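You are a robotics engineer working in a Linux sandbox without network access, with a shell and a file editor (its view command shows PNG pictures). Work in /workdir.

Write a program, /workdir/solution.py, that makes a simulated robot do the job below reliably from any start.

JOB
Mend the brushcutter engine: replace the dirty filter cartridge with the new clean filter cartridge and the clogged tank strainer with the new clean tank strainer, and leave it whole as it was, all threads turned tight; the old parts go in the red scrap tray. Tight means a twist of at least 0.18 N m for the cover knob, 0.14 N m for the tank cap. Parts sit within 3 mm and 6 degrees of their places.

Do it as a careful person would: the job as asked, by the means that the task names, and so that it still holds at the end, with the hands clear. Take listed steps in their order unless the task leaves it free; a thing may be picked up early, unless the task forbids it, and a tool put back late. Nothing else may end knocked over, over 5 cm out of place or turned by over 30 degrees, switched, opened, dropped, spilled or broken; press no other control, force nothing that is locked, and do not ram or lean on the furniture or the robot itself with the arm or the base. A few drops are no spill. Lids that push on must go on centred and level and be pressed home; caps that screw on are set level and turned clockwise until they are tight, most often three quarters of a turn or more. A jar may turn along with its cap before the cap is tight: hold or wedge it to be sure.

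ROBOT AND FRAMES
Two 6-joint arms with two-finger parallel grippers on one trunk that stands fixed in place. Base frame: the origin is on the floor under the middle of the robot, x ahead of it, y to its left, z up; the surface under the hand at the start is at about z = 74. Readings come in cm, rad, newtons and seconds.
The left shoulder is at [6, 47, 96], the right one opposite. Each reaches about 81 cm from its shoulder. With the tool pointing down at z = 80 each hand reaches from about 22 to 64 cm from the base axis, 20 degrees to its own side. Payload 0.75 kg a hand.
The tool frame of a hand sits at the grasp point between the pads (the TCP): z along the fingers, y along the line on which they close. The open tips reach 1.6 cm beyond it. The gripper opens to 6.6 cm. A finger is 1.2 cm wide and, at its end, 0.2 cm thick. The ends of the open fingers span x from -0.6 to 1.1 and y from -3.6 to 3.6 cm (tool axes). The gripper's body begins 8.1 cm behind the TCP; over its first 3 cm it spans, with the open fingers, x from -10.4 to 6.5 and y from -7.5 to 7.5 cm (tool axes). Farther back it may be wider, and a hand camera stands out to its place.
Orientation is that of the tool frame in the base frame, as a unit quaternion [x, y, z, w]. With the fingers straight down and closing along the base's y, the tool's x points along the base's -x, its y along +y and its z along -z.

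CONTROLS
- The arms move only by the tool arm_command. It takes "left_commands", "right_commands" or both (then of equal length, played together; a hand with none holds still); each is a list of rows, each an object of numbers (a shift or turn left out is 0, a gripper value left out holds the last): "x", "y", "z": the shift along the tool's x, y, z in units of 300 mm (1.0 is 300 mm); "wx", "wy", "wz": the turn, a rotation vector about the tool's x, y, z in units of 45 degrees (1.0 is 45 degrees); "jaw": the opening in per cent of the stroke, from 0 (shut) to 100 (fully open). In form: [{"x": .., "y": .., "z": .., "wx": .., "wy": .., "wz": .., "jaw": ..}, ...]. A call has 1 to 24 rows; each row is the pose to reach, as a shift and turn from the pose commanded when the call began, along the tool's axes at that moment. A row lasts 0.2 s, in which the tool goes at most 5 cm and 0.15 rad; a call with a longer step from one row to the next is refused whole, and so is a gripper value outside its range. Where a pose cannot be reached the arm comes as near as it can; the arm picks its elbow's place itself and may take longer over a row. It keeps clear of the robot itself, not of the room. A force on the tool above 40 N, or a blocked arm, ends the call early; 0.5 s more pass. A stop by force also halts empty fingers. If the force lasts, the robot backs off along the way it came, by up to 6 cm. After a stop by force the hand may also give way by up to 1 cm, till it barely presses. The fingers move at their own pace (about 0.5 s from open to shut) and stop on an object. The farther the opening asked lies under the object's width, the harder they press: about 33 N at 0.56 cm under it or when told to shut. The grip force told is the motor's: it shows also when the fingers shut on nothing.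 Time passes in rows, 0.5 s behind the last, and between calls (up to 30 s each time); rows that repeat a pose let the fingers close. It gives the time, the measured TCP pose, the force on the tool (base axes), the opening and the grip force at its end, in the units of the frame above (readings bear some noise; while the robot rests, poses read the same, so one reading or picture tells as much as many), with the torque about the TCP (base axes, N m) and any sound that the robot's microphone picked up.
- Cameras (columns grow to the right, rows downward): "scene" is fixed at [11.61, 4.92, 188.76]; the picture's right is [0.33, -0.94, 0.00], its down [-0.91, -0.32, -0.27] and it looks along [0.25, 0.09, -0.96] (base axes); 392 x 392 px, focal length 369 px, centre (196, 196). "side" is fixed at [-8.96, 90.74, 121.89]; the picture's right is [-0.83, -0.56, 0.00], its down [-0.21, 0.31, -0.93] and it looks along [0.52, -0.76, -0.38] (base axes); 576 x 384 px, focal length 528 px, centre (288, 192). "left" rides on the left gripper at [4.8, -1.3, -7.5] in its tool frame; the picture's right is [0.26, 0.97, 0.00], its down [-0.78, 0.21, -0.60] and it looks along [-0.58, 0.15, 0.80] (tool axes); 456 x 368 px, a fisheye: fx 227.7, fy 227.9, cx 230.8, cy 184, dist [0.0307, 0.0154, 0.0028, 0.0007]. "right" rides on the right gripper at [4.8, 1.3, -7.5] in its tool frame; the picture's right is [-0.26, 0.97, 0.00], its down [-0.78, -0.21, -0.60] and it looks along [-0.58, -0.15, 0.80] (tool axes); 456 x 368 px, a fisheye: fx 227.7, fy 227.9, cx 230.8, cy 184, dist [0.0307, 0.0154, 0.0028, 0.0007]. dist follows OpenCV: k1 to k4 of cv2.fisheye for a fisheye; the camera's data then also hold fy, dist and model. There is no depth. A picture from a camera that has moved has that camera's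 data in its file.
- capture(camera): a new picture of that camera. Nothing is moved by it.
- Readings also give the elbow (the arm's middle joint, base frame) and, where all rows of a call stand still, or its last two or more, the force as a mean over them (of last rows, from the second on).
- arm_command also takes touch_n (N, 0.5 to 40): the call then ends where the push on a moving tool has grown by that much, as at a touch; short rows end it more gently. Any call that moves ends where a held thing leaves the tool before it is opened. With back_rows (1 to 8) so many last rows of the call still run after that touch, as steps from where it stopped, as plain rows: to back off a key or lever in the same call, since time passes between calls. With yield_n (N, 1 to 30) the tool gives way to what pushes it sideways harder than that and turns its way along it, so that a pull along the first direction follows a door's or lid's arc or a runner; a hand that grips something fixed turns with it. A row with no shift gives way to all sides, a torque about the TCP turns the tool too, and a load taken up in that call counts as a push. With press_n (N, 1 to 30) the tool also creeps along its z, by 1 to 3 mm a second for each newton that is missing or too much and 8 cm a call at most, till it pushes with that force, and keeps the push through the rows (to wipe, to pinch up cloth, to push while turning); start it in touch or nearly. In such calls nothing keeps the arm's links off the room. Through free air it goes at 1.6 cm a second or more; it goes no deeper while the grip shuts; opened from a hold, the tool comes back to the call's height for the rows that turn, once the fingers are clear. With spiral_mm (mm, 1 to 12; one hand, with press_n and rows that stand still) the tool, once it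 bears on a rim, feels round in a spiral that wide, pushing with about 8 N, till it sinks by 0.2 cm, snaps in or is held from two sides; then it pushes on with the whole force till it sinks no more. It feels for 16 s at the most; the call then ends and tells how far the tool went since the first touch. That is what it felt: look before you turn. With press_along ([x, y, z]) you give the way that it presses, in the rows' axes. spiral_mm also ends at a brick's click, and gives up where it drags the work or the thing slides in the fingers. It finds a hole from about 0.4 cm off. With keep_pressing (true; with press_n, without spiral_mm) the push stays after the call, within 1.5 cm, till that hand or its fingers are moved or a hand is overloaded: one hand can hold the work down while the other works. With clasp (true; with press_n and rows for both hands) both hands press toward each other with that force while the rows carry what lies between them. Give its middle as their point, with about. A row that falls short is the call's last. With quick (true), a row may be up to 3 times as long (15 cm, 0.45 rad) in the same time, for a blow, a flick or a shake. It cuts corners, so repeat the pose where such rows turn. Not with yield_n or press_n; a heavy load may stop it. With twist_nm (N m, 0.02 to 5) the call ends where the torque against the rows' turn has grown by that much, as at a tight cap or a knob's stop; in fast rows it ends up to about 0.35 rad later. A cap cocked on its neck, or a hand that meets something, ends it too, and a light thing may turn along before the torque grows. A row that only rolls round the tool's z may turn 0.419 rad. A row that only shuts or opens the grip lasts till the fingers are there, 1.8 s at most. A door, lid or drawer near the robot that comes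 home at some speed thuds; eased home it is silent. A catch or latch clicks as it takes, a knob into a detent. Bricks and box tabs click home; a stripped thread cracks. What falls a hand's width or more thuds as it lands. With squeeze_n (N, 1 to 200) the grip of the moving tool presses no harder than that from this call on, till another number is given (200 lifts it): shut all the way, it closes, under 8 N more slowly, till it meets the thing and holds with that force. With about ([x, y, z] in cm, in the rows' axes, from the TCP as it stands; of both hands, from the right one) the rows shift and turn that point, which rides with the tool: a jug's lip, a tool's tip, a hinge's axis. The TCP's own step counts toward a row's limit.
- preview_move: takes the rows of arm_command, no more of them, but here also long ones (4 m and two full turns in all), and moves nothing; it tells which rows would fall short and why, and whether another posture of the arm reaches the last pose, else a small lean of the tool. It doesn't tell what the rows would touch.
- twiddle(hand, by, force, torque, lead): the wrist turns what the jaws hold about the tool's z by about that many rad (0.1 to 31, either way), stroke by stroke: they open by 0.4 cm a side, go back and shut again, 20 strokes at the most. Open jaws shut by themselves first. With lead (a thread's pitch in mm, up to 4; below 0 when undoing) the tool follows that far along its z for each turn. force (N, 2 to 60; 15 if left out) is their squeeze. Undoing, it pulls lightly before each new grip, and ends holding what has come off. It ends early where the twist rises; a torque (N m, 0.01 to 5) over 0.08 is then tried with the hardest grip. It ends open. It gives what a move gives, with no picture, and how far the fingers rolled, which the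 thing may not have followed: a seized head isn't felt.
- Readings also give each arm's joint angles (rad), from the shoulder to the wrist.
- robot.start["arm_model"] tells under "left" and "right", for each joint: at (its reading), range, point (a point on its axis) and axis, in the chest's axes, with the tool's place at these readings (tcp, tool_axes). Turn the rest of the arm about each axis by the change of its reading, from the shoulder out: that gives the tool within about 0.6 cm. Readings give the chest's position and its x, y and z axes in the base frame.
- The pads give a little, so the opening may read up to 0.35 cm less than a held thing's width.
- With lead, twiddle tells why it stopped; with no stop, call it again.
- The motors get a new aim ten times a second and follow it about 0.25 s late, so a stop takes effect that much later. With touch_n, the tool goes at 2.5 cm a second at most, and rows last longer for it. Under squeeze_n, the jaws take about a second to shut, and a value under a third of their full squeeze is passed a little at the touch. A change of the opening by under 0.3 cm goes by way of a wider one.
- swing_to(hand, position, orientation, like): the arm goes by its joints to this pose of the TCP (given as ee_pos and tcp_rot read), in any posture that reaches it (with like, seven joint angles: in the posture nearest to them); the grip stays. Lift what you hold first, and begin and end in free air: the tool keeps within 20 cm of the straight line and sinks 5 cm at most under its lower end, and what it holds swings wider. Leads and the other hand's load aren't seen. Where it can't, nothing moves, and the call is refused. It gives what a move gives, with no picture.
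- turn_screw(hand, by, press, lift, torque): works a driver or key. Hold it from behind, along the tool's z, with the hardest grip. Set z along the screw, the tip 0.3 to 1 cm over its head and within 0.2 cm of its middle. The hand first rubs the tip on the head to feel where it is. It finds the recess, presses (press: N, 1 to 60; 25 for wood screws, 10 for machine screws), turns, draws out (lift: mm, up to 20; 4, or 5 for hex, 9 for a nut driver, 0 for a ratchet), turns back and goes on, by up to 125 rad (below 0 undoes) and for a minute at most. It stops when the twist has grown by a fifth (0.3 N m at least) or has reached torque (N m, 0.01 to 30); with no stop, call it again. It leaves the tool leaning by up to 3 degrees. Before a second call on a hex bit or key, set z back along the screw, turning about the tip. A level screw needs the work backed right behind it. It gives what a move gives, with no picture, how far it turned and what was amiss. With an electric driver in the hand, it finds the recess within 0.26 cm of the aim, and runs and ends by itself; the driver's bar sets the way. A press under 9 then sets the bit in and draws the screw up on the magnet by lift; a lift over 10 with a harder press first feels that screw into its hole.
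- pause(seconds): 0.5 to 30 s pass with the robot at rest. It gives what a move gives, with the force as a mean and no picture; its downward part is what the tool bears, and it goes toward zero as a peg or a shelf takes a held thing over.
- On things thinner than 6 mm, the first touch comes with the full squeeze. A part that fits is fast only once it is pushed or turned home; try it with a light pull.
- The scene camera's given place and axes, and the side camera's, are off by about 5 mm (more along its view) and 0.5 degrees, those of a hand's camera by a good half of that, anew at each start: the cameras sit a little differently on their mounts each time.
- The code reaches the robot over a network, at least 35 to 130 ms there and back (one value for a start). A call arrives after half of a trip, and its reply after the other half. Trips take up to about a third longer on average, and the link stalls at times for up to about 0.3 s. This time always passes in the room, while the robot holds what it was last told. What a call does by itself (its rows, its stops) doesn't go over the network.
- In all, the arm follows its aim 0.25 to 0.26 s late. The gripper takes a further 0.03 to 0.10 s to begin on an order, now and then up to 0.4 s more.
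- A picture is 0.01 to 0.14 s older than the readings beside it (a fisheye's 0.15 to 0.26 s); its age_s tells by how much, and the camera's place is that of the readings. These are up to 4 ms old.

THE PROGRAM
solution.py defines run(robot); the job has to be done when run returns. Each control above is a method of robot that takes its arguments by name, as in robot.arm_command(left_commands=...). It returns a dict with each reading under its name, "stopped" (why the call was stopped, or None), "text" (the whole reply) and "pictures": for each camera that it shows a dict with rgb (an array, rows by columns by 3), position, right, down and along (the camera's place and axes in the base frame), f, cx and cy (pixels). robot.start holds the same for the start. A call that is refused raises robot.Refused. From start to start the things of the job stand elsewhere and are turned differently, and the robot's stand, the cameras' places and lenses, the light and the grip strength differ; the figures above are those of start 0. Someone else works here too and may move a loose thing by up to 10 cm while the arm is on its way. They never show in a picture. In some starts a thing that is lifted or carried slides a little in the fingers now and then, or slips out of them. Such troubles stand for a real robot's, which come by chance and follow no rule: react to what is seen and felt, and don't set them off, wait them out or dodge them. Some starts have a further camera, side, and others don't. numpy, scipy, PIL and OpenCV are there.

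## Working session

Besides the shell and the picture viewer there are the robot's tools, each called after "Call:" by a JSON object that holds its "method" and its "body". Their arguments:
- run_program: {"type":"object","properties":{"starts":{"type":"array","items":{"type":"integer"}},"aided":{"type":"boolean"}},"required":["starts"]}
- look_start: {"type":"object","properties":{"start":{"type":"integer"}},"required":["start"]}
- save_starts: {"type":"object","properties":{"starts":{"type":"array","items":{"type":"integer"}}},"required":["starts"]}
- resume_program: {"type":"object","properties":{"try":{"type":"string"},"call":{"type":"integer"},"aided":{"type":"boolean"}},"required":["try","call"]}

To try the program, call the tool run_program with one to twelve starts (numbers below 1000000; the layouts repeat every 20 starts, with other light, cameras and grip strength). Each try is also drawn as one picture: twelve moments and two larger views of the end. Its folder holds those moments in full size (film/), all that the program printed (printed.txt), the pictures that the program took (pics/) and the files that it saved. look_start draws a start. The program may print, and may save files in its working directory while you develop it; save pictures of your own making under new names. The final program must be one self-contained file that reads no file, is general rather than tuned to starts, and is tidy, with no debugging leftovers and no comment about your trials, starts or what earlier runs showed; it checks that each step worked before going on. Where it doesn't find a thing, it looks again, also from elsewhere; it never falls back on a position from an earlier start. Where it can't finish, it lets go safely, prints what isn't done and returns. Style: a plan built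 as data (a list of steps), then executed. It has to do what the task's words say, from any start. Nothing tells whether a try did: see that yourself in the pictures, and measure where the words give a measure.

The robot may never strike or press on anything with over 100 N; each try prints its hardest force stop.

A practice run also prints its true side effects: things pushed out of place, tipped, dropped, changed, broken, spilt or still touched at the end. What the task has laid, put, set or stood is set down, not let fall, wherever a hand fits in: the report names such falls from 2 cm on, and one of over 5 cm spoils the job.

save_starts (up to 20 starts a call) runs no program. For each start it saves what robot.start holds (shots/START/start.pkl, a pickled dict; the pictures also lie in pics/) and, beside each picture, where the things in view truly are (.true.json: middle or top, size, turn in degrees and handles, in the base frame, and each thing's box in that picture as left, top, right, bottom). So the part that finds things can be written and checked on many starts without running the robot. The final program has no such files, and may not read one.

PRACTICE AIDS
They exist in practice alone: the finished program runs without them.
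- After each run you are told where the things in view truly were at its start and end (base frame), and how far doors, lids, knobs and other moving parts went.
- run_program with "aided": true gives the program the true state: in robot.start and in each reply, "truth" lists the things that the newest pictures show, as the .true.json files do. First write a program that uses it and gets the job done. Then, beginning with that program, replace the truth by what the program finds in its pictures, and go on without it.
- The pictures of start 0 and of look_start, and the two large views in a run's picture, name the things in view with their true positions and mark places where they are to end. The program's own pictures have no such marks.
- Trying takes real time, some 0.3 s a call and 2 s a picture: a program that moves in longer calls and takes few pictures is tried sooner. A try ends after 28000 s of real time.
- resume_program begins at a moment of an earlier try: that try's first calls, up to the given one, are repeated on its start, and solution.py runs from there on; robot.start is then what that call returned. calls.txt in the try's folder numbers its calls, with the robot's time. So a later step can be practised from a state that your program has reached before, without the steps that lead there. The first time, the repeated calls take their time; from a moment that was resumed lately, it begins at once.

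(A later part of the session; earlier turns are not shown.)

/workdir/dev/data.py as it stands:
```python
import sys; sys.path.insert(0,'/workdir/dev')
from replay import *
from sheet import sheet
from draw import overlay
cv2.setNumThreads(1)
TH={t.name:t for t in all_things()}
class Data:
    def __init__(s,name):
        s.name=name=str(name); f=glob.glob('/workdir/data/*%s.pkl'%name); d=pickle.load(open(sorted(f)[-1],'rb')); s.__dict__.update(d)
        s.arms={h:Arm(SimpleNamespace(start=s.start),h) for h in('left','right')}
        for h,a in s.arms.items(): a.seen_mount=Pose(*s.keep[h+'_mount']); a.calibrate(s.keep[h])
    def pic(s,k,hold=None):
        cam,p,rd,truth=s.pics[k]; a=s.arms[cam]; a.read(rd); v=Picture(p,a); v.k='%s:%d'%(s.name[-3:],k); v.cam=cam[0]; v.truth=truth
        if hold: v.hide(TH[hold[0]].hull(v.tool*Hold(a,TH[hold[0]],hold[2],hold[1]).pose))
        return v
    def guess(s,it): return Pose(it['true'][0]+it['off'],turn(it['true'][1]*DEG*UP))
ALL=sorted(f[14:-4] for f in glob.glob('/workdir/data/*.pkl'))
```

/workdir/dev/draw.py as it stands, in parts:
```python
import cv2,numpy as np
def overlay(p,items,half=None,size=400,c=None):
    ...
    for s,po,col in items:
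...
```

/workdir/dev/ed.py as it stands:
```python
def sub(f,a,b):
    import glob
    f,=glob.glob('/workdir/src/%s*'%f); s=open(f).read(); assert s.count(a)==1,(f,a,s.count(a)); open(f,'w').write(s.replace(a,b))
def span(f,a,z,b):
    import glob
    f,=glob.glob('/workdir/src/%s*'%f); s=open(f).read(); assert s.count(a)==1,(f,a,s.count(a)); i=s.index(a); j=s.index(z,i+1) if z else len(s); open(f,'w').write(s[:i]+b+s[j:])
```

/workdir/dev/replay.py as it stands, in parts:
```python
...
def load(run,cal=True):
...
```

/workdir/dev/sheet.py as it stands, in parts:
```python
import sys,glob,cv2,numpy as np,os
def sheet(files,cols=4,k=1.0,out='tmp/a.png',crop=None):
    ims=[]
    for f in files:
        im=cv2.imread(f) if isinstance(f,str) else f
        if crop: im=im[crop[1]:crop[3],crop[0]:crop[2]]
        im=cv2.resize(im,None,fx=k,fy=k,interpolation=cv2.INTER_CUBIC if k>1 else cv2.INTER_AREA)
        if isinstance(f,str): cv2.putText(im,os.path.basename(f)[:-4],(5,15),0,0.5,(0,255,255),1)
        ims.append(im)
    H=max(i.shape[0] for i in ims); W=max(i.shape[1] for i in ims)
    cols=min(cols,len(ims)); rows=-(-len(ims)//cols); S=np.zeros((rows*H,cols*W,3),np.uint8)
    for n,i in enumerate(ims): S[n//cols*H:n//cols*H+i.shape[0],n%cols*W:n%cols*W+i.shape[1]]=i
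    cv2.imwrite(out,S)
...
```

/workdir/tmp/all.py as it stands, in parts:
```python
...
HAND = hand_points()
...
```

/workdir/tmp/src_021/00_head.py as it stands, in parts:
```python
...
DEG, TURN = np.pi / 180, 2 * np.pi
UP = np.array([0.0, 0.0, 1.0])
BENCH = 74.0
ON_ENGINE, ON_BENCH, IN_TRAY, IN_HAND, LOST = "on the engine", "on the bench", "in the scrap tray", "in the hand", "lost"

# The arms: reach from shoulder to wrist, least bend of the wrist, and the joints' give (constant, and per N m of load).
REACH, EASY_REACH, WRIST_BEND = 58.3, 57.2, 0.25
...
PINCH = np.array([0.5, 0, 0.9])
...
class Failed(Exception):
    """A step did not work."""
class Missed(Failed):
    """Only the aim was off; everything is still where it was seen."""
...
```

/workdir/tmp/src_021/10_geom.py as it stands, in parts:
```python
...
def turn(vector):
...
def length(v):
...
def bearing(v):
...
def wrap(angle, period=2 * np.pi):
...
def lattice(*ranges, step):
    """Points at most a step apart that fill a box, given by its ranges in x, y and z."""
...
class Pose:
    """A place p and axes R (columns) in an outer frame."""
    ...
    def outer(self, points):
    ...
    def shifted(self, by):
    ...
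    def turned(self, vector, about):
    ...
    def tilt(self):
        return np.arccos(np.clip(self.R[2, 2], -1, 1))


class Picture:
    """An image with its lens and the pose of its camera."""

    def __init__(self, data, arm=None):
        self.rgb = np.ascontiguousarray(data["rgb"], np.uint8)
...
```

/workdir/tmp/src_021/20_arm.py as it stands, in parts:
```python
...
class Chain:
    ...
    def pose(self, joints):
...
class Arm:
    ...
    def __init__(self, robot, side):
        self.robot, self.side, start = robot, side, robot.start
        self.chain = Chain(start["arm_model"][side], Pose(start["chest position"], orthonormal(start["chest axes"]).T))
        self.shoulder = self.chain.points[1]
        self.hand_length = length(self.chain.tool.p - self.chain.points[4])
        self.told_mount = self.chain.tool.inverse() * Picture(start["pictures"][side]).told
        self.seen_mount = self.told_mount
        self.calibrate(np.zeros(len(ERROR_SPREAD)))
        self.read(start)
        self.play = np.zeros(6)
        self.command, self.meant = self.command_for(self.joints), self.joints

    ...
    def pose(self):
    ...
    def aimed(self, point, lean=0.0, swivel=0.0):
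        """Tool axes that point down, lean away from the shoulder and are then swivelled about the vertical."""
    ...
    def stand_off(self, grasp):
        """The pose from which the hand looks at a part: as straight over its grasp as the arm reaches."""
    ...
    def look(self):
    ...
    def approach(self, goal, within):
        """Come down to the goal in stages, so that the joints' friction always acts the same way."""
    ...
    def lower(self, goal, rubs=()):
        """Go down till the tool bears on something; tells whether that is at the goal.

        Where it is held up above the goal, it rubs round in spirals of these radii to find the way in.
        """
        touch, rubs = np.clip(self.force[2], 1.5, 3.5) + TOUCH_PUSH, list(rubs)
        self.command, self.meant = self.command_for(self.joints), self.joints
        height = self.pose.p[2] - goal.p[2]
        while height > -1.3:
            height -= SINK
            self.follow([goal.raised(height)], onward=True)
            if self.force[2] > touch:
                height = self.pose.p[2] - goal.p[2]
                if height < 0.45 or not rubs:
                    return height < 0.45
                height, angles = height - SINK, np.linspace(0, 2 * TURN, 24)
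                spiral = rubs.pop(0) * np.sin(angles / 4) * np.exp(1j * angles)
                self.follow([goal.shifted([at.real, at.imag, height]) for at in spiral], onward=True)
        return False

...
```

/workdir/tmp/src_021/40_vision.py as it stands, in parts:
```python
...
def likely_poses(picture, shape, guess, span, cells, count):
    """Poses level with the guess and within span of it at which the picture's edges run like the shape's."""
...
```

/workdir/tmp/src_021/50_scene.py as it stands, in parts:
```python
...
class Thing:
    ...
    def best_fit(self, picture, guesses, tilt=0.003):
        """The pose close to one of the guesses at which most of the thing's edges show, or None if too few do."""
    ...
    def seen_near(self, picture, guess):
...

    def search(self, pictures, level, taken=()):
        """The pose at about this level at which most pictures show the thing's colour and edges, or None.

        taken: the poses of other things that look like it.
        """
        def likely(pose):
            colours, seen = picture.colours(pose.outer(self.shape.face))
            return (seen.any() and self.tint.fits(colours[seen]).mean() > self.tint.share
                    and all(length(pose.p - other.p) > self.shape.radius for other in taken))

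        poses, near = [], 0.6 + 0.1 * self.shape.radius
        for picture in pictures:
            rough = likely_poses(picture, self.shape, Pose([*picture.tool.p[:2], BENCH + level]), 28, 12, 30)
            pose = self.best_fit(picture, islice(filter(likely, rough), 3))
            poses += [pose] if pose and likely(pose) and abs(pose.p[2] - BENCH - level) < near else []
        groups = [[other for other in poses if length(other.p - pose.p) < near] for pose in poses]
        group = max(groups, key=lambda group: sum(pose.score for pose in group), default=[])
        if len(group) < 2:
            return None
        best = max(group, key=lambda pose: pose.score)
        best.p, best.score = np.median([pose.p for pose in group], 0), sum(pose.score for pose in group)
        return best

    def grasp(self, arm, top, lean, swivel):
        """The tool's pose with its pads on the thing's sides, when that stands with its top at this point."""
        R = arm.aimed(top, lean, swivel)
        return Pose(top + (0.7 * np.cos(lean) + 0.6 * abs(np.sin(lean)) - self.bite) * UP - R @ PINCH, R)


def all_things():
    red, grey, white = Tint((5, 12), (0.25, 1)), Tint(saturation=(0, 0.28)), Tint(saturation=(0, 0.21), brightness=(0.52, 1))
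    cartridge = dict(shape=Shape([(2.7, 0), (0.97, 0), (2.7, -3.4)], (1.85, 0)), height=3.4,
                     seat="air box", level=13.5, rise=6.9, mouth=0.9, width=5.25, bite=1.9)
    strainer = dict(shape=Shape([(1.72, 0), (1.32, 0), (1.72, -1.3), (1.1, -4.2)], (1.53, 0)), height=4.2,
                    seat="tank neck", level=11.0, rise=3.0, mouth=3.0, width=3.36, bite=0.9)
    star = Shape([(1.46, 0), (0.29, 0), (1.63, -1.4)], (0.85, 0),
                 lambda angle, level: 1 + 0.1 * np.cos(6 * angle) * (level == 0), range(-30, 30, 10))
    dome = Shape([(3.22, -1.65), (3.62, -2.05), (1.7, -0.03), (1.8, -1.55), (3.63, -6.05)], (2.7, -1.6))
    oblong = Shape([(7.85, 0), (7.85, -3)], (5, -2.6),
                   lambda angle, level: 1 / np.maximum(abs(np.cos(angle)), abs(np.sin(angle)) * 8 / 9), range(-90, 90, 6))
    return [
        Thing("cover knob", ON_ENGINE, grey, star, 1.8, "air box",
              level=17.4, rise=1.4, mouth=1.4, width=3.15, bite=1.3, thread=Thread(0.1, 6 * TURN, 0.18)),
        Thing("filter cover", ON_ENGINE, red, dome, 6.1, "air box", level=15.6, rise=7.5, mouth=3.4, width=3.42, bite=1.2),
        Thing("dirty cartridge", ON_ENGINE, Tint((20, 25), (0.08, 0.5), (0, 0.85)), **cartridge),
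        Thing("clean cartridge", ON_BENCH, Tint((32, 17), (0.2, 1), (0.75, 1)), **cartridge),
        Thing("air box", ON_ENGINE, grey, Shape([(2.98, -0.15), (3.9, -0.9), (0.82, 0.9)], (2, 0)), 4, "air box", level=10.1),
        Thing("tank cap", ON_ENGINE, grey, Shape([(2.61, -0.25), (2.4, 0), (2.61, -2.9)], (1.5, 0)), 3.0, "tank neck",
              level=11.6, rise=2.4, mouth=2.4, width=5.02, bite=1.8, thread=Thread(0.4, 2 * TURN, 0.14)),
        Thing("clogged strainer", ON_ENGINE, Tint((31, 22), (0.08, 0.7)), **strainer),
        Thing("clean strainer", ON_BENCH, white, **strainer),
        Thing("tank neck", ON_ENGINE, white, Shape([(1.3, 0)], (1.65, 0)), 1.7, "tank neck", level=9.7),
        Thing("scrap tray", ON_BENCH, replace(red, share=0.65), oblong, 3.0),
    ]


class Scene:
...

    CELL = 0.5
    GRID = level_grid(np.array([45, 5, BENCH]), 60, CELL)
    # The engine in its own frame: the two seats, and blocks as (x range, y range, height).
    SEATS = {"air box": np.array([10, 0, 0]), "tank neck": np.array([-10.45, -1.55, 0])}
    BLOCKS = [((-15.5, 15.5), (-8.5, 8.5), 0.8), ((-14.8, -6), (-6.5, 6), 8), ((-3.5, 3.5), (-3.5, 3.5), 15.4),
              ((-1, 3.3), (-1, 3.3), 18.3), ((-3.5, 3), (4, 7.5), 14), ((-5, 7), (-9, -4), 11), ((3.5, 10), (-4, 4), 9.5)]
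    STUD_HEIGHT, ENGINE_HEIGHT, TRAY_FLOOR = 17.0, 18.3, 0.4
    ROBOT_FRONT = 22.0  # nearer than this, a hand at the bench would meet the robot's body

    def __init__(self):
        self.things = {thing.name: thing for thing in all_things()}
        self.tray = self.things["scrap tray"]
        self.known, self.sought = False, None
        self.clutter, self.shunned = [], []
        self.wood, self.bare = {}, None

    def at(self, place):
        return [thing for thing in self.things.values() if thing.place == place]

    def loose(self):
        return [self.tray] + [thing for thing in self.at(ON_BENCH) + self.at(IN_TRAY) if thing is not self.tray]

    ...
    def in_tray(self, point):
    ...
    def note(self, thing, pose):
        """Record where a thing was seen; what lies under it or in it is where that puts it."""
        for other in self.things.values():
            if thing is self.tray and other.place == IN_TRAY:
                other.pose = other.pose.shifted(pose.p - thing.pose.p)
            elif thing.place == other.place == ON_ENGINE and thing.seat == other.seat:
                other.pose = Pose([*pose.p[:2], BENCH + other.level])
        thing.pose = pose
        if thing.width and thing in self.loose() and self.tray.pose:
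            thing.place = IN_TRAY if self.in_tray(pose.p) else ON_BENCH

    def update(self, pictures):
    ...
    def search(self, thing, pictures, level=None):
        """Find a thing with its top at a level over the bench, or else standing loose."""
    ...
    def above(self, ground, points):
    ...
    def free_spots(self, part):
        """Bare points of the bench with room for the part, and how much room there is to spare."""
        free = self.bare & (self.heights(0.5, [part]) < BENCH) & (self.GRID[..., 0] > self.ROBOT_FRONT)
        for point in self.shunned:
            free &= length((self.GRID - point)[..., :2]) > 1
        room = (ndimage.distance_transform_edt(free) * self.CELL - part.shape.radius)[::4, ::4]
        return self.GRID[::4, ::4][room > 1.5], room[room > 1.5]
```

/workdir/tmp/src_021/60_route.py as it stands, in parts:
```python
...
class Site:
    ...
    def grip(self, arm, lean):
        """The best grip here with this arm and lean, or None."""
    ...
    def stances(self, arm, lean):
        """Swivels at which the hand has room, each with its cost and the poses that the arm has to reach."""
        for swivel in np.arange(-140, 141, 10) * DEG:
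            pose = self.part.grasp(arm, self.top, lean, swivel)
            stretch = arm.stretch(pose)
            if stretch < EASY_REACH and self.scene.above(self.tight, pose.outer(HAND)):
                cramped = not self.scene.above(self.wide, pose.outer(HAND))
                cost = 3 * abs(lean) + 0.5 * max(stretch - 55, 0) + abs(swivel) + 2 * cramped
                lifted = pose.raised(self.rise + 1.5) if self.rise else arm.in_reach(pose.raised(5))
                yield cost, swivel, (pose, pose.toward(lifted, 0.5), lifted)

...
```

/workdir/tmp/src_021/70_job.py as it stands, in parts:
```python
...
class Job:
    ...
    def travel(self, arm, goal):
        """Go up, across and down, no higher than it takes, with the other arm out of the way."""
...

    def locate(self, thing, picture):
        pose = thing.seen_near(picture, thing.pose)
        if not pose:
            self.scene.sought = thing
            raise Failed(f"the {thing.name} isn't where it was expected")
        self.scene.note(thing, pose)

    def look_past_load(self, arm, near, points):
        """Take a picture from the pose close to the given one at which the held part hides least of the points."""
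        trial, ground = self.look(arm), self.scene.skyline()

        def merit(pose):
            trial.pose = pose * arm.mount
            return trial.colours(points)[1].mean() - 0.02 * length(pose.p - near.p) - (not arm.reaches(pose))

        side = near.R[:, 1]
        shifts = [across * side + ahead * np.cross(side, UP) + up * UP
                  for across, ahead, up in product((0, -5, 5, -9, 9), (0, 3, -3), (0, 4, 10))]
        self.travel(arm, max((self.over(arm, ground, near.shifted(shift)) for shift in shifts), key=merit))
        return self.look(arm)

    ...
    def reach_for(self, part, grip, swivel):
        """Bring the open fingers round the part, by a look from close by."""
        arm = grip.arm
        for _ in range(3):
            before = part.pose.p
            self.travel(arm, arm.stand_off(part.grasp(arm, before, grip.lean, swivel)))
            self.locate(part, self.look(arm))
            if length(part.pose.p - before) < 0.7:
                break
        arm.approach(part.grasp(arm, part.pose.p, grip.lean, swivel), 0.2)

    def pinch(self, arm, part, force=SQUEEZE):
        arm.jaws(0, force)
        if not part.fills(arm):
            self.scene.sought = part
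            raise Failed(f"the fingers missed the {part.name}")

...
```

```bash
cd /workdir && cat > dev/body2.py <<'E'
import sys,re; sys.path.insert(0,'/workdir/dev')
from replay import *
from scipy.optimize import least_squares
D=pickle.load(open('runs/022_start200/body.pkl','rb')); B=[]; ok=[]
for side,lean,sw,P,t in D:
    m=re.search(r"\(row (\d+): the arm would meet the robot's body; short by (\S+) cm",t)
    if m and int(m[1])>1: B.append((side,lean,sw,Pose(*P[int(m[1])-1]).shifted([.5,0,0])))
    elif 'every' in t: ok.append((side,lean,sw,Pose(*P[-1])))
print(len(B),len(ok))
def gap(pose,X,Z):
    q=pose.outer(HAND); a,b=q[:,0]-X,q[:,2]-Z
    return np.where((a>0)&(b>0),np.hypot(a,b),np.maximum(a,b)).min()
for Z0 in (70,80,90):
    r=least_squares(lambda v:[gap(b[3],v[0],v[1])-v[2] for b in B],[14,Z0,1],loss='soft_l1'); print(r.x,np.percentile(r.fun,[0,5,25,50,75,95,100]))
for lean in (-20,-10,0,10,20,30):
    print(lean,sorted((int(b[3].p[2]),int(b[2]/DEG),int(b[3].p[1]),round(float(b[3].p[0]))) for b in B if abs(b[1]/DEG-lean)<1 and b[3].p[2]<81))
print([(round(o[1]/DEG),int(o[3].p[2])) for o in ok])
E
python dev/body2.py
```

```text
238 144
[13.79 79.37  4.8 ] [-2.45 -1.46 -0.41  0.04  0.47  1.14  6.06]
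[24.08 89.56 -6.32] [-1.83 -1.21 -0.37  0.05  0.33  0.9   6.97]
[ 3393.87  3461.39 -3376.83] [-2.23 -1.38 -0.44  0.05  0.44  1.01  5.66]
-20 [(75, 16, -21, 24), (75, 122, 28, 24), (76, -102, -1, 22), (76, -98, 2, 22), (76, 133, 11, 24), (77, -79, -9, 20), (77, 88, 1, 30), (78, -50, 3, 24), (78, 14, -6, 24), (78, 45, -33, 24), (79, 88, -8, 24), (79, 112, -17, 22), (80, 103, 22, 22)]
-10 [(75, -138, -17, 24), (76, -86, 12, 24), (76, -79, 12, 24), (76, 19, 0, 24), (76, 26, -21, 24), (76, 99, -3, 22), (76, 102, 0, 22), (76, 131, -29, 20), (77, 94, -31, 24), (77, 96, 34, 24), (78, -38, -20, 22), (78, -7, 20, 24), (78, 15, 12, 22), (78, 36, -1, 24), (79, -97, -10, 22), (80, 31, 24, 20)]
0 [(75, -99, 21, 22), (75, -65, 24, 26), (75, 74, -5, 24), (75, 86, 20, 22), (76, -104, -2, 20), (76, -83, -15, 22), (76, -65, -6, 24), (76, -31, 4, 26), (76, -12, -4, 24), (76, 63, 10, 20), (76, 108, 27, 24), (76, 135, -16, 22), (77, -133, 15, 22), (77, -67, 18, 24), (77, -49, 36, 24), (77, -41, 0, 24), (77, 18, 0, 24), (77, 69, 23, 22), (77, 90, 35, 24), (77, 124, 15, 24), (78, -128, -6, 24), (78, -125, -26, 24), (78, -5, -14, 24), (78, -4, 26, 24), (78, 22, 5, 24), (78, 25, 33, 22), (78, 85, -33, 24), (78, 116, -28, 22), (79, -124, -11, 24), (79, -53, 5, 24), (79, -44, 15, 24), (79, -37, -26, 22), (79, -33, 29, 24), (79, 0, 1, 24), (79, 42, 34, 20), (79, 78, 32, 22), (79, 80, -4, 20), (80, -138, 16, 22), (80, -49, -36, 20), (80, 59, 0, 22), (80, 83, 4, 20), (80, 87, -20, 22), (80, 125, 0, 22)]
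10 [(75, -36, 2, 26), (75, -31, -30, 26), (75, -20, 8, 26), (76, -105, 22, 20), (76, -94, -13, 24), (76, 23, -17, 24), (76, 69, 11, 24), (77, -66, -17, 24), (77, 24, 6, 24), (77, 88, 35, 24), (78, 124, 12, 24), (79, -28, 19, 24), (79, 13, 7, 24), (80, -88, 22, 22), (80, -11, -26, 22), (80, 2, 6, 24)]
20 [(75, -136, -36, 24), (75, -84, 36, 24), (75, 97, -8, 20), (76, -131, 27, 20), (76, -86, 24, 22), (76, -37, -6, 24), (77, -60, -35, 24), (77, -6, 27, 24), (77, -5, -13, 24), (77, 92, 12, 24), (77, 110, 18, 24), (78, -97, 31, 22), (78, 0, 36, 26), (78, 12, -9, 24), (79, -47, 34, 24), (79, 36, 5, 24), (79, 42, 25, 22), (79, 63, 8, 22), (79, 98, -4, 20)]
30 [(75, -44, -7, 28), (75, 69, -14, 22), (76, 1, 7, 26), (76, 31, 9, 26), (76, 56, -36, 26), (76, 80, -33, 22), (76, 105, 4, 26), (77, -108, 30, 20), (77, -75, 24, 22), (77, 28, -16, 26), (77, 50, -33, 26), (77, 84, 28, 26), (77, 87, -26, 22), (78, -133, -34, 24), (78, -51, 5, 22), (78, 46, 32, 26), (78, 136, 6, 26), (79, 39, -9, 22), (79, 131, -20, 20), (80, -101, 14, 20), (80, 0, -13, 24), (80, 42, -34, 24), (80, 48, 4, 24), (80, 58, 25, 24)]
[(30, 90), (0, 90), (0, 87), (0, 91), (-10, 91), (20, 89), (0, 87), (-20, 90), (10, 91), (0, 91), (-10, 88), (0, 90), (0, 89), (0, 91), (10, 91), (0, 90), (0, 86), (0, 89), (10, 87), (10, 86), (30, 86), (20, 87), (0, 87), (20, 89), (20, 88), (30, 90), (-10, 87), (0, 89), (10, 85), (-20, 88), (0, 85), (20, 86), (20, 86), (-10, 86), (20, 87), (0, 90), (20, 88), (20, 86), (0, 85), (0, 89), (30, 91), (-20, 91), (-20, 86), (20, 91), (20, 87), (-10, 86), (0, 90), (-10, 85), (0, 90), (30, 86), (10, 86), (-10, 85), (10, 90), (-10, 87), (30, 87), (0, 88), (-10, 88), (-20, 91), (0, 91), (-20, 90), (20, 91), (30, 87), (-10, 89), (10, 89), (20, 88), (10, 88), (30, 88), (-10, 90), (30, 89), (30,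 85), (-10, 88), (10, 89), (20, 88), (-10, 85), (10, 90), (30, 90), (0, 88), (30, 86), (20, 86), (0, 89), (30, 88), (20, 88), (30, 87), (-10, 88), (0, 89), (-20, 88), (30, 89), (30, 88), (20, 87), (-10, 89), (-10, 89), (-10, 89), (0, 88), (0, 86), (20, 88), (0, 91), (30, 85), (30, 91), (10, 86), (-20, 85), (-20, 85), (0, 90), (0, 91), (10, 88), (20, 88), (0, 85), (-10, 86), (10, 88), (0, 85), (0, 89), (0, 91), (-10, 89), (20, 89), (10, 88), (10, 90), (10, 91), (20, 88), (-20, 87), (30, 90), (10, 85), (-10, 87), (-20, 88), (30, 88), (-20, 89), (30, 91), (0, 90), (20, 89), (20, 90), (-10, 89), (20, 87), (0, 91), (10, 86), (-20, 88), (0, 90), (0, 88), (0, 85), (30, 91), (10, 86), (10, 90), (10, 86), (30, 91), (-20, 91), (30, 87), (30, 90)]
```

```bash
cd /workdir && cat >> dev/body2.py <<'E'
print()
for Z in (80,82,84,86,88):
    a=np.array([(q[q[:,2]<Z,0].min(),b[3].p[2]) for b in B if b[3].p[2]<79 for q in [b[3].outer(HAND)]]); print(Z,len(a),np.percentile(a[:,0],[0,5,25,50,75,95,99,100]))
for b in sorted(B,key=lambda b:wrap(bearing(b[3].R[:,1])-np.pi/2)):
    if b[3].p[2]<78.5 and abs(b[1])<.2: q=b[3].outer(HAND); print('yaw %.0f lean %.0f z %.0f x %.1f min %.1f'%(wrap(bearing(b[3].R[:,1])-np.pi/2)/DEG,b[1]/DEG,b[3].p[2],b[3].p[0],q[q[:,2]<84,0].min()),end=' | ')
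E
python dev/body2.py | tail -6
```

```text
80 94 [16.73 17.49 18.54 19.07 19.95 21.09 23.94 25.53]
82 94 [14.94 16.01 16.98 17.85 18.38 19.   20.02 20.38]
84 94 [ 6.93 14.67 15.71 16.58 17.1  17.79 17.97 17.97]
86 94 [ 6.66 10.12 14.9  15.74 16.38 17.21 17.52 17.54]
88 94 [ 6.12  9.1  14.28 15.27 16.1  17.14 17.39 17.43]
yaw -178 lean 0 z 76 x 20.5 min 16.6 | yaw -177 lean -10 z 76 x 20.5 min 6.9 | yaw -166 lean 10 z 76 x 20.5 min 17.3 | yaw -161 lean 0 z 76 x 21.5 min 15.5 | yaw -158 lean 0 z 75 x 22.5 min 16.2 | yaw -150 lean -10 z 77 x 23.5 min 15.4 | yaw -142 lean -10 z 76 x 24.5 min 12.0 | yaw -126 lean 0 z 78 x 23.5 min 16.3 | yaw -116 lean 0 z 75 x 25.5 min 17.0 | yaw -110 lean 0 z 78 x 24.5 min 17.0 | yaw -97 lean 0 z 76 x 25.5 min 17.4 | yaw -84 lean 10 z 76 x 25.5 min 17.3 | yaw -80 lean 0 z 78 x 23.5 min 16.1 | yaw -80 lean -10 z 76 x 24.5 min 16.5 | yaw -62 lean 0 z 78 x 24.5 min 17.0 | yaw -55 lean 0 z 78 x 23.5 min 16.1 | yaw -50 lean -10 z 77 x 23.5 min 16.9 | yaw -46 lean 0 z 78 x 23.5 min 16.5 | yaw -42 lean 10 z 77 x 24.5 min 15.7 | yaw -31 lean 10 z 77 x 23.5 min 14.7 | yaw -20 lean 0 z 76 x 22.5 min 14.8 | yaw -6 lean 10 z 77 x 23.5 min 15.1 | yaw -6 lean 0 z 76 x 20.5 min 13.2 | yaw 2 lean 0 z 76 x 23.5 min 16.4 | yaw 6 lean 10 z 76 x 24.5 min 15.8 | yaw 10 lean 10 z 76 x 25.5 min 16.7 | yaw 13 lean 0 z 78 x 21.5 min 17.1 | yaw 23 lean -10 z 78 x 21.5 min 17.9 | yaw 27 lean 0 z 75 x 22.5 min 14.8 | yaw 31 lean -10 z 76 x 22.5 min 16.0 | yaw 33 lean 10 z 76 x 25.5 min 16.8 | yaw 55 lean 0 z 77 x 24.5 min 17.1 | yaw 56 lean 10 z 77 x 24.5 min 15.3 | yaw 56 lean 0 z 78 x 23.5 min 16.1 | yaw 57 lean 0 z 78 x 23.5 min 16.0 | yaw 61 lean -10 z 77 x 23.5 min 16.5 | yaw 61 lean 0 z 76 x 24.5 min 16.0 | yaw 62 lean 10 z 78 x 24.5 min 16.5 | yaw 64 lean 0 z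 78 x 24.5 min 16.9 | yaw 83 lean -10 z 77 x 23.5 min 16.2 | yaw 84 lean 10 z 77 x 23.5 min 15.3 | yaw 88 lean 0 z 77 x 23.5 min 16.4 | yaw 124 lean 0 z 78 x 23.5 min 16.3 | yaw 135 lean -10 z 78 x 24.5 min 17.1 | yaw 143 lean 0 z 75 x 23.5 min 15.9 | yaw 162 lean 0 z 78 x 21.5 min 16.9 | yaw 168 lean 0 z 78 x 21.5 min 17.5 | yaw 170 lean -10 z 76 x 22.5 min 8.7 | 
```

```bash
cd /workdir && cat > dev/seats.py <<'E'
import sys,re,numpy as np
np.set_printoptions(precision=2,suppress=True,linewidth=170)
R={}
for run in sys.argv[1:]:
    first=False
    for l in open(run+'/dev.txt'):
        if m:=re.search(r' leg (\w+ \w+) (\w+) lean (\S+).* (on the \w+|in the scrap)',l): part,place,lean=m[1],m[4],float(m[3]); first=True
        if first and 'lower True' in l:
            v=np.array(re.findall(r'\[([^\]]*)\] F',l)[-1].split()[-3:],float); first=False
            if 'engine' in place: R.setdefault(part,[]).append((*v,l.count('RUB'),lean,int(run[-3:])))
for k,v in R.items():
    a=np.array(v); print(k,len(a),'z',np.percentile(a[:,2],[0,10,50,90,100]),'radial',np.percentile(a[:,0],[0,50,100]),'rubs',np.bincount(a[:,3].astype(int)),[(int(r[5]),float(r[2]),int(r[4])) for r in a if r[2]>.2])
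E
python dev/seats.py runs/01[01]_* runs/02[01]_*
```

```text
clean cartridge 51 z [-0.21 -0.12  0.02 87.53 88.31] radial [-0.08  0.07 50.23] rubs [46  2  1  1  1] [(100, 87.34, 15), (102, 87.39, 20), (105, 87.33, 15), (108, 87.47, 40), (109, 87.73, 30), (110, 87.42, 15), (113, 87.53, 40), (113, 87.4, 15), (114, 87.92, 30), (115, 87.5, 40), (115, 88.31, 25), (117, 88.16, 25), (118, 87.54, 20), (119, 87.28, 20), (189, 0.27, 35), (194, 0.26, 30), (208, 0.31, 35), (208, 0.24, 40)]
filter cover 47 z [-0.14 -0.02  0.08 92.84 93.56] radial [-0.1   0.06 49.89] rubs [38  6  2  1] [(100, 90.11, 10), (102, 90.31, 20), (105, 91.36, 25), (109, 93.53, 25), (110, 93.56, 15), (113, 93.29, 15), (114, 92.54, 25), (115, 90.39, 20), (117, 93.56, 30), (118, 93.53, 25), (119, 89.96, 10)]
cover knob 47 z [-0.29 -0.15  0.   92.63 93.56] radial [-0.09  0.06 49.83] rubs [41  6] [(100, 93.02, 10), (102, 92.51, 25), (105, 93.39, 20), (105, 92.44, 30), (109, 92.63, 25), (110, 92.39, 15), (113, 93.3, 20), (114, 93.56, 30), (115, 92.6, 25), (117, 92.64, 35), (118, 92.5, 30), (119, 92.4, 0), (207, 0.41, 10)]
clean strainer 44 z [-0.18 -0.02  0.07 85.84 85.99] radial [-0.16  0.07 50.32] rubs [42  2] [(105, 85.83, 10), (109, 85.87, 10), (110, 85.85, 10), (113, 85.81, 10), (115, 85.89, 10), (115, 85.66, 10), (117, 85.76, 10), (118, 85.99, 25), (119, 85.85, 10)]
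tank cap 37 z [-0.21 -0.12 -0.02  0.28 86.22] radial [-0.1  -0.03 50.92] rubs [37] [(117, 86.18, 0), (118, 86.22, 0), (123, 0.32, 0), (198, 0.25, 0), (201, 0.36, 0)]
```

```bash
cd /workdir && python - <<'E'
import sys; sys.path.insert(0,'dev')
from ed import *
sub('20','if height < 0.45 or not rubs:','if height < 0.45 - 0.06 * len(rubs) or not rubs:')
span('60','            pose = self.part.grasp(arm, self.top, lean, swivel)','                lifted =','''            pose = self.part.grasp(arm, self.top, lean, swivel)
            stretch, hand = arm.stretch(pose), pose.outer(HAND)
            if stretch < EASY_REACH and self.scene.above(self.tight, hand):
                cramped = (not self.scene.above(self.wide, hand)) + np.max(ROBOT_FRONT - hand[hand[:, 2] < ROBOT_TOP, 0], initial=0)
                cost = 3 * abs(lean) + 0.5 * max(stretch - 55, 0) + abs(swivel) + 2 * cramped
''')
sub('50','''    ROBOT_FRONT = 22.0  # nearer than this, a hand at the bench would meet the robot's body
''','')
sub('50','self.GRID[..., 0] > self.ROBOT_FRONT','self.GRID[..., 0] > ROBOT_FRONT + 5')
sub('00','''BENCH = 74.0
''','''BENCH = 74.0
ROBOT_FRONT, ROBOT_TOP = 18.2, 84.0  # the block that a hand has to leave free for the robot's own body
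''')
import pickle,cv2,numpy as np
L=pickle.load(open('/workdir/runs/021_start201/log.pkl','rb'))
ims=[L[k][2]['pictures']['left']['rgb'] for k in (908,925,1012)]
cv2.imwrite('tmp/a.png',np.hstack(ims)[...,::-1])
E
```

```text
(no output)
```

View /workdir/tmp/a.png

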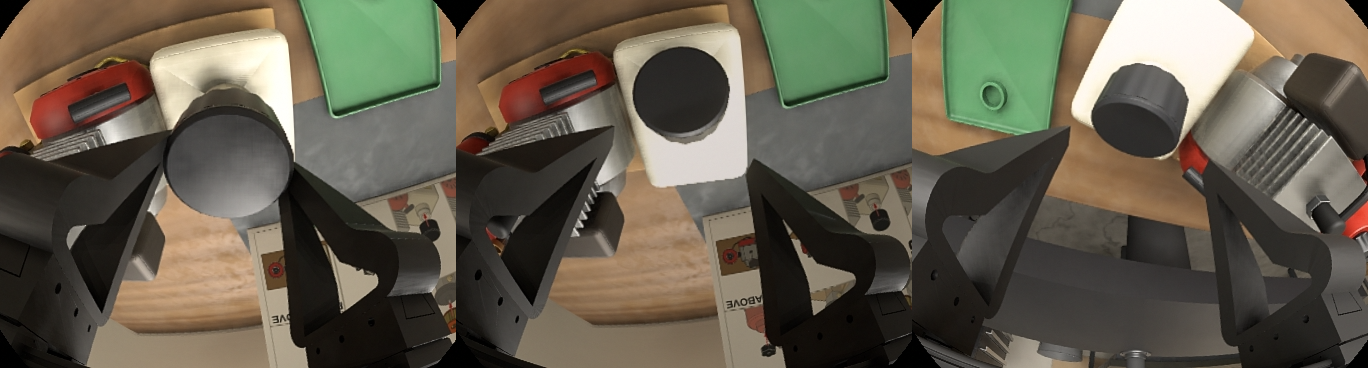

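```bash
cd /workdir && python - <<'E'
import sys; sys.path.insert(0,'dev')
from ed import *
sub('00','''ON_ENGINE, ON_BENCH, IN_TRAY, IN_HAND, LOST = "on the engine", "on the bench", "in the scrap tray", "in the hand", "lost"
''','''ON_ENGINE, ON_BENCH, IN_TRAY = "on the engine", "on the bench", "in the scrap tray"
IN_HAND, PERCHED, LOST = "in the hand", "perched on something", "lost"
''')
sub('50','''    def search(self, pictures, level, taken=()):''','''    def seen_askew(self, picture):
        """The thing's pose if it has tipped about where it was, or None."""
        guesses = [Pose(self.pose.p, turn(tipping)) for tipping in lattice((-0.6, 0.6), (-0.6, 0.6), (0, 0), step=0.3)]
        rough = [pose for guess in guesses for pose in likely_poses(picture, self.shape, guess, 3.5, 12, 1)]
        pose = self.best_fit(picture, rough, tilt=0.1)
        return pose if pose and pose.score > 0.6 and pose.tilt > ASKEW else None

    def search(self, pictures, level, taken=()):''')
span('50','    def grasp(self, arm, top, lean, swivel):','def all_things','''    def grasp(self, arm, top, lean, swivel, perched=False):
        """The tool's pose with its pads on the thing's sides, when that has its top at this point: upright, or as it is perched."""
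        R = arm.aimed(top, lean, swivel)
        pose = Pose(top + (0.7 * np.cos(lean) + 0.6 * abs(np.sin(lean)) - self.bite) * UP - R @ PINCH, R)
        return pose.turned(self.pose.tipping, top) if perched else pose


''')
sub('10','''        return np.arccos(np.clip(self.R[2, 2], -1, 1))
''','''        return np.arccos(np.clip(self.R[2, 2], -1, 1))

    @property
    def tipping(self):
        """The shortest turn that lays the vertical along its z axis."""
        return np.cross(UP, self.R[:, 2]) / np.sinc(self.tilt / np.pi)
''')
sub('00','''UP = np.array''','''ASKEW = 12 * DEG
UP = np.array''')
sub('50','''        return [self.tray] + [thing for thing in self.at(ON_BENCH) + self.at(IN_TRAY) if thing is not self.tray]''','''        return [self.tray] + [thing for thing in self.at(ON_BENCH, IN_TRAY, PERCHED) if thing is not self.tray]''')
sub('50','''    def at(self, place):
        return [thing for thing in self.things.values() if thing.place == place]''','''    def at(self, *places):
        return [thing for thing in self.things.values() if thing.place in places]''')
sub('50','''            thing.place = IN_TRAY if self.in_tray(pose.p) else ON_BENCH
''','''            perched = pose.tilt > ASKEW or pose.p[2] > BENCH + thing.height + 1.5
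            thing.place = PERCHED if perched else IN_TRAY if self.in_tray(pose.p) else ON_BENCH
''')
sub('60','pose = self.part.grasp(arm, self.top, lean, swivel)','pose = self.part.grasp(arm, self.top, lean, swivel, self.place == PERCHED)')
sub('60','+ abs(swivel) + 2 * cramped','+ abs(swivel) + 20 * abs(pose.R[2, 1]) + 2 * cramped')
span('70','    def locate(self, thing, picture):','    def look_past_load','''    def locate(self, thing, picture):
        if pose := thing.seen_near(picture, thing.pose):
            return self.scene.note(thing, pose)
        if thing.width and (pose := thing.seen_askew(picture)):
            thing.place, thing.pose = PERCHED, pose
            raise Missed(f"the {thing.name} is askew")
        self.scene.sought = thing
        raise Failed(f"the {thing.name} isn't where it was expected")

''')
span('70','''        arm = grip.arm
        for _ in range(3):''','    def pinch','''        def grasp():
            return part.grasp(arm, part.pose.p, grip.lean, swivel, part.place == PERCHED)

        arm = grip.arm
        for _ in range(3):
            before = part.pose.p
            self.travel(arm, arm.stand_off(grasp()))
            self.locate(part, self.look(arm))
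            if length(part.pose.p - before) < 0.7:
                break
        arm.approach(grasp(), 0.2)

''')
E
cat dev/mkdata.py; timeout 500 python dev/mkdata.py runs/021_start201 runs/021_start200 runs/021_start208 runs/021_start203 runs/021_start213 runs/021_start216 runs/020_start185 runs/020_start190
```

```text
"""Collect the close looks of runs into data/<run>.pkl"""
import sys,re,os; sys.path.insert(0,'/workdir/dev')
from replay import *
TN={'cover knob':'cover knob','tank cap':'tank cap','clean cartridge':'clean filter cartridge','dirty cartridge':'dirty filter cartridge','clean strainer':'clean tank strainer','clogged strainer':'clogged tank strainer','scrap tray':'red scrap tray','filter cover':'filter cover'}
def top(truth,n):
    t=truth.get(TN.get(n))
    if t: return np.r_[t['centre'][:2],t['foot_top_z'][1]],t['yaw'],t['tilt']
    e=truth.get('brushcutter engine')
    if e and n in Scene.SEATS: return Pose([*e['centre'][:2],84.1 if n=='air box' else 83.7],turn(e['yaw']*DEG*UP)).outer(Scene.SEATS[n]),0,e['tilt']
vec=lambda s:np.array(s.split(),float)
for run in sys.argv[1:]:
    L=pickle.load(open(run+'/log.pkl','rb')); keep=pickle.load(open(run+'/keep.pkl','rb')); truth={}; TT={}; last={}
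    for k,(n,kw,o) in enumerate(L):
        for t in o.get('truth',[]): truth[t['name']]=t
        if 'left_ee_pos' in o: rd={a:b for a,b in o.items() if a.startswith(('left_','right_'))}
        if n=='capture': TT[k]=dict(truth); last[k]=rd
    items=[]; part=None; hold=None; off=np.zeros(3)
    for l in open(run+'/dev.txt'):
        m=re.match(r'\[(\d+) ',l)
        if not m: continue
        k=int(m[1])
        if m:=re.search(r' leg (\w+ \w+) ',l): part=m[1]
        if m:=re.search(r'hold \[(.*?)\] lean (\S+)',l): hold=(k,part,vec(m[1]),float(m[2])*DEG); items.append(dict(k=k,kind='hold',name=part,hold=hold[1:],true=top(TT[k],part),off=off))
        m=re.search(r'saw (\w+ \w+) \[(.*?)\] err \[(.*?)\]',l); f=re.search(r'xx locate Failed the (\w+ \w+) ',l)
        if (m or f) and k in TT:
            name=(m or f)[1]
            if m and abs(vec(m[3])).max()<1 and name not in('scrap tray',): off=vec(m[3])*(1,1,0)
            items.append(dict(k=k,kind='saw' if m else 'miss',name=name,hold=hold[1:] if hold and hold[0]==k else None,true=top(TT[k],name),off=off,seen=vec(m[2]) if m else None))
    start={a:b for a,b in L[0][2].items()}
    pickle.dump(dict(start=start,keep=keep,items=items,pics={k:(L[k][1]['camera'],L[k][2]['pictures'][L[k][1]['camera']],last[k],TT[k]) for k in TT}),open('data/%s.pkl'%os.path.basename(run),'wb'))
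```

```bash
cd /workdir && cat > dev/askew.py <<'E'
import sys,time; sys.path.insert(0,'/workdir/dev')
from data import *
from multiprocessing import Pool
def job(n):
    d=Data(n); out=[]; rng=np.random.default_rng(1)
    for it in d.items:
        t=TH[it['name']]
        if t.width and it['true'] and (it['kind']=='miss' or it['kind']=='saw' and (it['true'][2]>5 or rng.random()<.08)):
            p=d.pic(it['k'],it['hold']); t.pose=Pose(p.tool.outer(PINCH)+(t.bite-.7-4)*UP) if it['kind']=='miss' else Pose(it['seen']); t0=time.time(); a=t.seen_askew(p)
            if a or it['kind']=='miss' or it['true'][2]>5: out.append('%s %d %s %s true tilt %d off %s -> %s %.1fs'%(n,it['k'],it['kind'],it['name'],it['true'][2],it['true'][0]-t.pose.p,a and '%.0f° %.2f %s %s'%(a.tilt/DEG,a.score,a.outer([0,0,-t.height/2]),a.R[:,2]),time.time()-t0))
    return out
if __name__=='__main__':
    for o in Pool(2).imap(job,ALL[::-1]):
        for l in o: print(l,flush=True)
E
timeout 570 python dev/askew.py
```

```text
021_start216 340 miss cover knob true tilt 0 off [-3.38  8.05 -0.05] -> None 1.7s
021_start213 360 miss clean cartridge true tilt 0 off [ 2.62  5.21 -0.32] -> None 1.7s
021_start203 331 miss clean cartridge true tilt 0 off [ 0.84  2.89 -0.27] -> None 1.8s
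021_start201 799 miss tank cap true tilt 0 off [-3.15  8.83  0.11] -> None 0.9s
021_start201 925 miss tank cap true tilt 34 off [-1.45  0.14  1.47] -> 33° 0.70 [43.64 18.23 85.06] [-0.54  0.13  0.83] 2.8s
021_start201 1012 miss tank cap true tilt 34 off [ 0.15 -0.05  1.64] -> 34° 0.68 [43.73 18.19 85.15] [-0.54  0.13  0.83] 2.7s
021_start201 1103 miss tank cap true tilt 34 off [ 0.22 -0.59  1.18] -> 34° 0.72 [43.71 18.2  85.14] [-0.54  0.13  0.83] 2.1s
021_start201 1187 miss tank cap true tilt 34 off [ 1.2  -0.68  0.47] -> 34° 0.75 [43.7  18.17 85.12] [-0.54  0.13  0.83] 2.0s
021_start201 1271 miss tank cap true tilt 34 off [ 0.32 -0.48  2.07] -> 34° 0.69 [43.71 18.19 85.12] [-0.54  0.13  0.83] 2.6s
021_start201 1357 miss tank cap true tilt 34 off [ 0.38 -0.38  2.49] -> 34° 0.71 [43.7  18.19 85.12] [-0.54  0.13  0.83] 2.6s
021_start201 1440 miss tank cap true tilt 34 off [-0.13 -0.46  1.99] -> 34° 0.70 [43.72 18.17 85.15] [-0.54  0.13  0.83] 1.8s
021_start200 394 miss cover knob true tilt 0 off [-4.39 -2.06 -0.13] -> None 2.3s
020_start190 804 miss clogged strainer true tilt 0 off [ 1.51 -6.31 -0.23] -> None 2.0s
020_start185 528 miss cover knob true tilt 0 off [ 9.15 -3.71  0.18] -> None 1.9s
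014_start176 280 miss filter cover true tilt 0 off [ 8.15  3.55 -0.43] -> None 3.1s
014_start109 77 miss clean strainer true tilt 0 off [ 8.08  3.63 -0.49] -> None 2.2s
014_start107 281 miss clean cartridge true tilt 0 off [ 0.23 -6.62 -0.21] -> None 1.8s
014_start102 338 miss filter cover true tilt 0 off [ 11.57  11.78 -16.75] -> None 1.9s
014_start100 79 miss clean strainer true tilt 0 off [ 0.28 -5.49 -0.22] -> None 2.7s
011_start135 874 miss tank cap true tilt 0 off [ 0.38 -6.41  0.18] -> None 2.5s
011_start132 460 miss cover knob true tilt 0 off [-3.5  -3.4   0.24] -> None 2.4s
011_start127 396 miss cover knob true tilt 0 off [-2.98 -7.75 -0.1 ] -> None 1.1s
011_start123 318 miss filter cover true tilt 0 off [-9.11  0.22 -0.48] -> None 2.2s
011_start123 822 saw tank cap true tilt 6 off [-0.12  0.    0.28] -> None 2.7s
011_start123 825 saw tank cap true tilt 6 off [-0.21  0.14  0.3 ] -> None 2.0s
010_start119 633 miss clean strainer true tilt 0 off [ 0.31 -0.73  0.18] -> None 1.8s
010_start119 707 miss clean strainer true tilt 0 off [ 0.28 -0.59 -0.06] -> None 2.6s
010_start119 776 miss clean strainer true tilt 0 off [-0.16 -0.64  0.13] -> None 1.9s
010_start119 848 miss clean strainer true tilt 0 off [ 0.24 -0.79 -0.01] -> None 1.9s
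010_start119 920 miss clean strainer true tilt 0 off [ 0.25 -0.7  -0.07] -> None 2.3s
010_start119 988 miss clean strainer true tilt 0 off [ 0.46 -0.51  0.11] -> None 1.8s
010_start118 310 miss clean cartridge true tilt 0 off [-1.98 -4.42  0.08] -> None 3.4s
010_start118 541 saw cover knob true tilt 0 off [-0.08 -0.53 -0.04] -> 23° 0.62 [46.22 -1.44 91.59] [-0.06  0.39  0.92] 3.4s
010_start118 562 miss cover knob true tilt 0 off [-0.2  -0.16  3.86] -> None 3.1s
010_start117 138 saw cover knob true tilt 0 off [0.1  0.14 0.02] -> 17° 0.67 [45.11 -2.15 90.3 ] [-0.05 -0.29  0.96] 3.8s
010_start117 376 miss clean cartridge true tilt 0 off [4.41 2.72 0.72] -> None 1.4s
010_start117 709 saw cover knob true tilt 0 off [0.1  0.02 0.01] -> 18° 0.80 [48.49  1.93 90.59] [ 0.31 -0.03  0.95] 1.9s
010_start115 407 miss clean cartridge true tilt 0 off [ 2.13 -0.6   1.48] -> None 1.7s
010_start115 943 miss clean strainer true tilt 0 off [ 0.08 -0.73 -0.06] -> None 1.9s
010_start115 1046 miss clean strainer true tilt 0 off [-0.07 -0.83  0.28] -> None 2.1s
010_start115 1109 miss clean strainer true tilt 0 off [-0.33 -0.49  0.06] -> None 2.5s
010_start115 1177 miss clean strainer true tilt 0 off [ 0.15 -0.67  0.25] -> None 2.4s
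010_start115 1241 miss clean strainer true tilt 0 off [ 0.06 -0.77  0.28] -> None 1.9s
010_start115 1300 miss clean strainer true tilt 0 off [ 0.04 -0.72  0.08] -> None 1.7s
010_start114 467 miss cover knob true tilt 78 off [ 12.95  22.61 -10.41] -> None 2.4s
010_start114 529 miss cover knob true tilt 78 off [ 14.92  20.62 -13.35] -> None 2.7s
010_start114 591 miss cover knob true tilt 78 off [ 14.93  20.62 -13.29] -> None 3.4s
010_start114 650 miss cover knob true tilt 78 off [ 14.9   20.44 -13.31] -> None 3.5s
010_start114 706 miss cover knob true tilt 78 off [ 14.88  20.66 -13.31] -> None 3.2s
010_start114 765 miss cover knob true tilt 78 off [ 14.85  20.48 -13.53] -> None 2.4s
010_start113 312 miss clean cartridge true tilt 0 off [ 2.11 -0.56  0.83] -> None 1.4s
010_start113 544 saw cover knob true tilt 0 off [-0.29  0.3   0.07] -> 30° 0.67 [47.37  0.24 90.04] [0.11 0.49 0.86] 2.2s
010_start113 571 saw cover knob true tilt 0 off [-0.24  0.32  0.09] -> 31° 0.66 [46.77  0.49 89.95] [0.11 0.5  0.86] 2.4s
010_start113 842 miss clean strainer true tilt 0 off [-0.08 -0.11  0.35] -> None 1.9s
010_start113 907 miss clean strainer true tilt 0 off [-0.14 -0.02  0.05] -> None 2.0s
010_start113 968 miss clean strainer true tilt 0 off [-0.25 -0.26 -0.01] -> None 1.6s
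010_start113 1033 miss clean strainer true tilt 0 off [-0.12 -0.28  0.25] -> None 2.4s
010_start113 1102 miss clean strainer true tilt 0 off [-0.28  0.11  0.11] -> None 1.8s
010_start113 1166 miss clean strainer true tilt 0 off [-0.29  0.08  0.23] -> None 1.9s
010_start110 835 miss clean strainer true tilt 0 off [0.79 0.08 0.04] -> None 1.8s
010_start110 901 miss clean strainer true tilt 0 off [ 0.66 -0.16  0.11] -> None 1.6s
010_start110 961 miss clean strainer true tilt 0 off [0.67 0.17 0.05] -> None 1.6s
010_start110 1026 miss clean strainer true tilt 0 off [ 0.49 -0.02 -0.1 ] -> None 1.9s
010_start110 1089 miss clean strainer true tilt 0 off [ 0.72 -0.02 -0.1 ] -> None 1.9s
010_start110 1149 miss clean strainer true tilt 0 off [ 0.7  -0.13  0.07] -> None 2.2s
010_start109 391 miss clean cartridge true tilt 0 off [ 4.86 11.45  0.54] -> None 0.9s
010_start109 918 miss clean strainer true tilt 0 off [ 0.38 -0.1   0.04] -> None 2.1s
010_start109 992 miss clean strainer true tilt 0 off [ 0.18 -0.11 -0.16] -> None 2.4s
010_start109 1061 miss clean strainer true tilt 0 off [ 0.37 -0.22 -0.06] -> None 2.4s
010_start109 1132 miss clean strainer true tilt 0 off [-0.31  0.02  1.25] -> None 2.0s
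010_start109 1201 miss clean strainer true tilt 0 off [ 0.27 -0.12  0.12] -> None 2.8s
010_start109 1263 miss clean strainer true tilt 0 off [ 0.24 -0.19 -0.06] -> None 3.1s
010_start108 316 miss filter cover true tilt 0 off [1.51 2.32 0.62] -> None 2.4s
010_start108 383 miss filter cover true tilt 0 off [1.24 2.2  0.72] -> None 3.2s
010_start108 443 miss filter cover true tilt 0 off [1.49 2.32 0.69] -> None 2.5s
010_start108 501 miss filter cover true tilt 0 off [1.47 1.99 0.63] -> None 2.1s
010_start108 601 miss filter cover true tilt 0 off [2.95 1.39 0.8 ] -> None 2.0s
010_start108 767 miss dirty cartridge true tilt 0 off [2.21 3.67 2.48] -> None 1.4s
010_start108 893 miss clean cartridge true tilt 0 off [1.74 2.49 1.59] -> None 1.6s
010_start108 957 miss clean cartridge true tilt 0 off [1.65 1.87 0.43] -> None 1.5s
010_start108 1020 miss clean cartridge true tilt 0 off [1.45 2.35 0.97] -> None 2.4s
010_start108 1081 miss clean cartridge true tilt 0 off [1.4  2.63 0.85] -> None 2.1s
010_start108 1141 miss clean cartridge true tilt 0 off [1.47 2.06 0.68] -> None 1.5s
010_start108 1202 miss clean cartridge true tilt 0 off [1.69 1.89 0.93] -> None 1.7s
010_start105 945 miss clean strainer true tilt 0 off [ 0.3  -0.37  0.  ] -> None 2.7s
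010_start105 1014 miss clean strainer true tilt 0 off [ 0.15 -0.28  0.16] -> None 3.1s
010_start105 1151 miss clean strainer true tilt 0 off [ 0.15 -0.42  0.06] -> None 2.7s
010_start105 1212 miss clean strainer true tilt 0 off [ 0.23 -0.56 -0.33] -> None 1.6s
010_start105 1277 miss clean strainer true tilt 0 off [ 0.15 -0.49 -0.25] -> None 1.6s
010_start102 500 saw cover knob true tilt 0 off [ 0.35 -0.17  0.04] -> 25° 0.60 [48.04 -2.22 91.14] [-0.04  0.41  0.91] 2.0s
010_start102 558 miss cover knob true tilt 0 off [ 0.42 -0.11  3.75] -> None 2.8s
010_start102 630 miss cover knob true tilt 0 off [-0.16  1.93  0.38] -> None 3.2s
010_start102 695 miss cover knob true tilt 0 off [-0.26  1.97  0.32] -> None 3.3s
010_start102 761 miss cover knob true tilt 0 off [-0.38  2.06  0.44] -> None 2.4s
010_start102 827 miss cover knob true tilt 0 off [0.08 1.75 0.31] -> None 2.3s
010_start102 890 miss cover knob true tilt 0 off [-0.36  1.74  0.29] -> None 2.3s
010_start100 451 saw cover knob true tilt 0 off [ 0.47 -0.38  0.15] -> 38° 0.75 [37.82  1.18 90.9 ] [-0.04  0.61  0.79] 2.0s
```

```bash
cd /workdir && ls -t dev | head -30; grep -l "def main" dev/*.py; sed -n 915,930p runs/021_start201/calls.txt | cut -c1-150
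```

```text
askew.py
seats.py
body2.py
body.py
release.py
calls.py
trace.py
perch.py
openings.py
shares.py
drops.py
e9.py
bites.py
slides.py
gripmap.py
margin.py
clean.py
e8.py
cover.py
bench2.py
tints.py
mock.py
puts.py
bench.py
maps.py
ed.py
data.py
mkdata.py
evalscene.py
dyn.py
dev/body.py
dev/e1.py
dev/e2.py
dev/e3.py
dev/e4.py
dev/e5b.py
dev/e6.py
dev/e7.py
dev/e8.py
dev/e9.py
915 1689.2 s arm_command
916 1690.0 s arm_command
917 1690.8 s arm_command
918 1691.7 s arm_command
919 1692.7 s arm_command
920 1694.5 s arm_command
921 1695.8 s pause
922 1697.0 s pause
923 1698.2 s pause
924 1699.4 s pause
925 1699.5 s capture
926 1700.6 s arm_command
927 1701.4 s arm_command
928 1704.0 s arm_command
929 1704.9 s arm_command
930 1705.7 s arm_command
```

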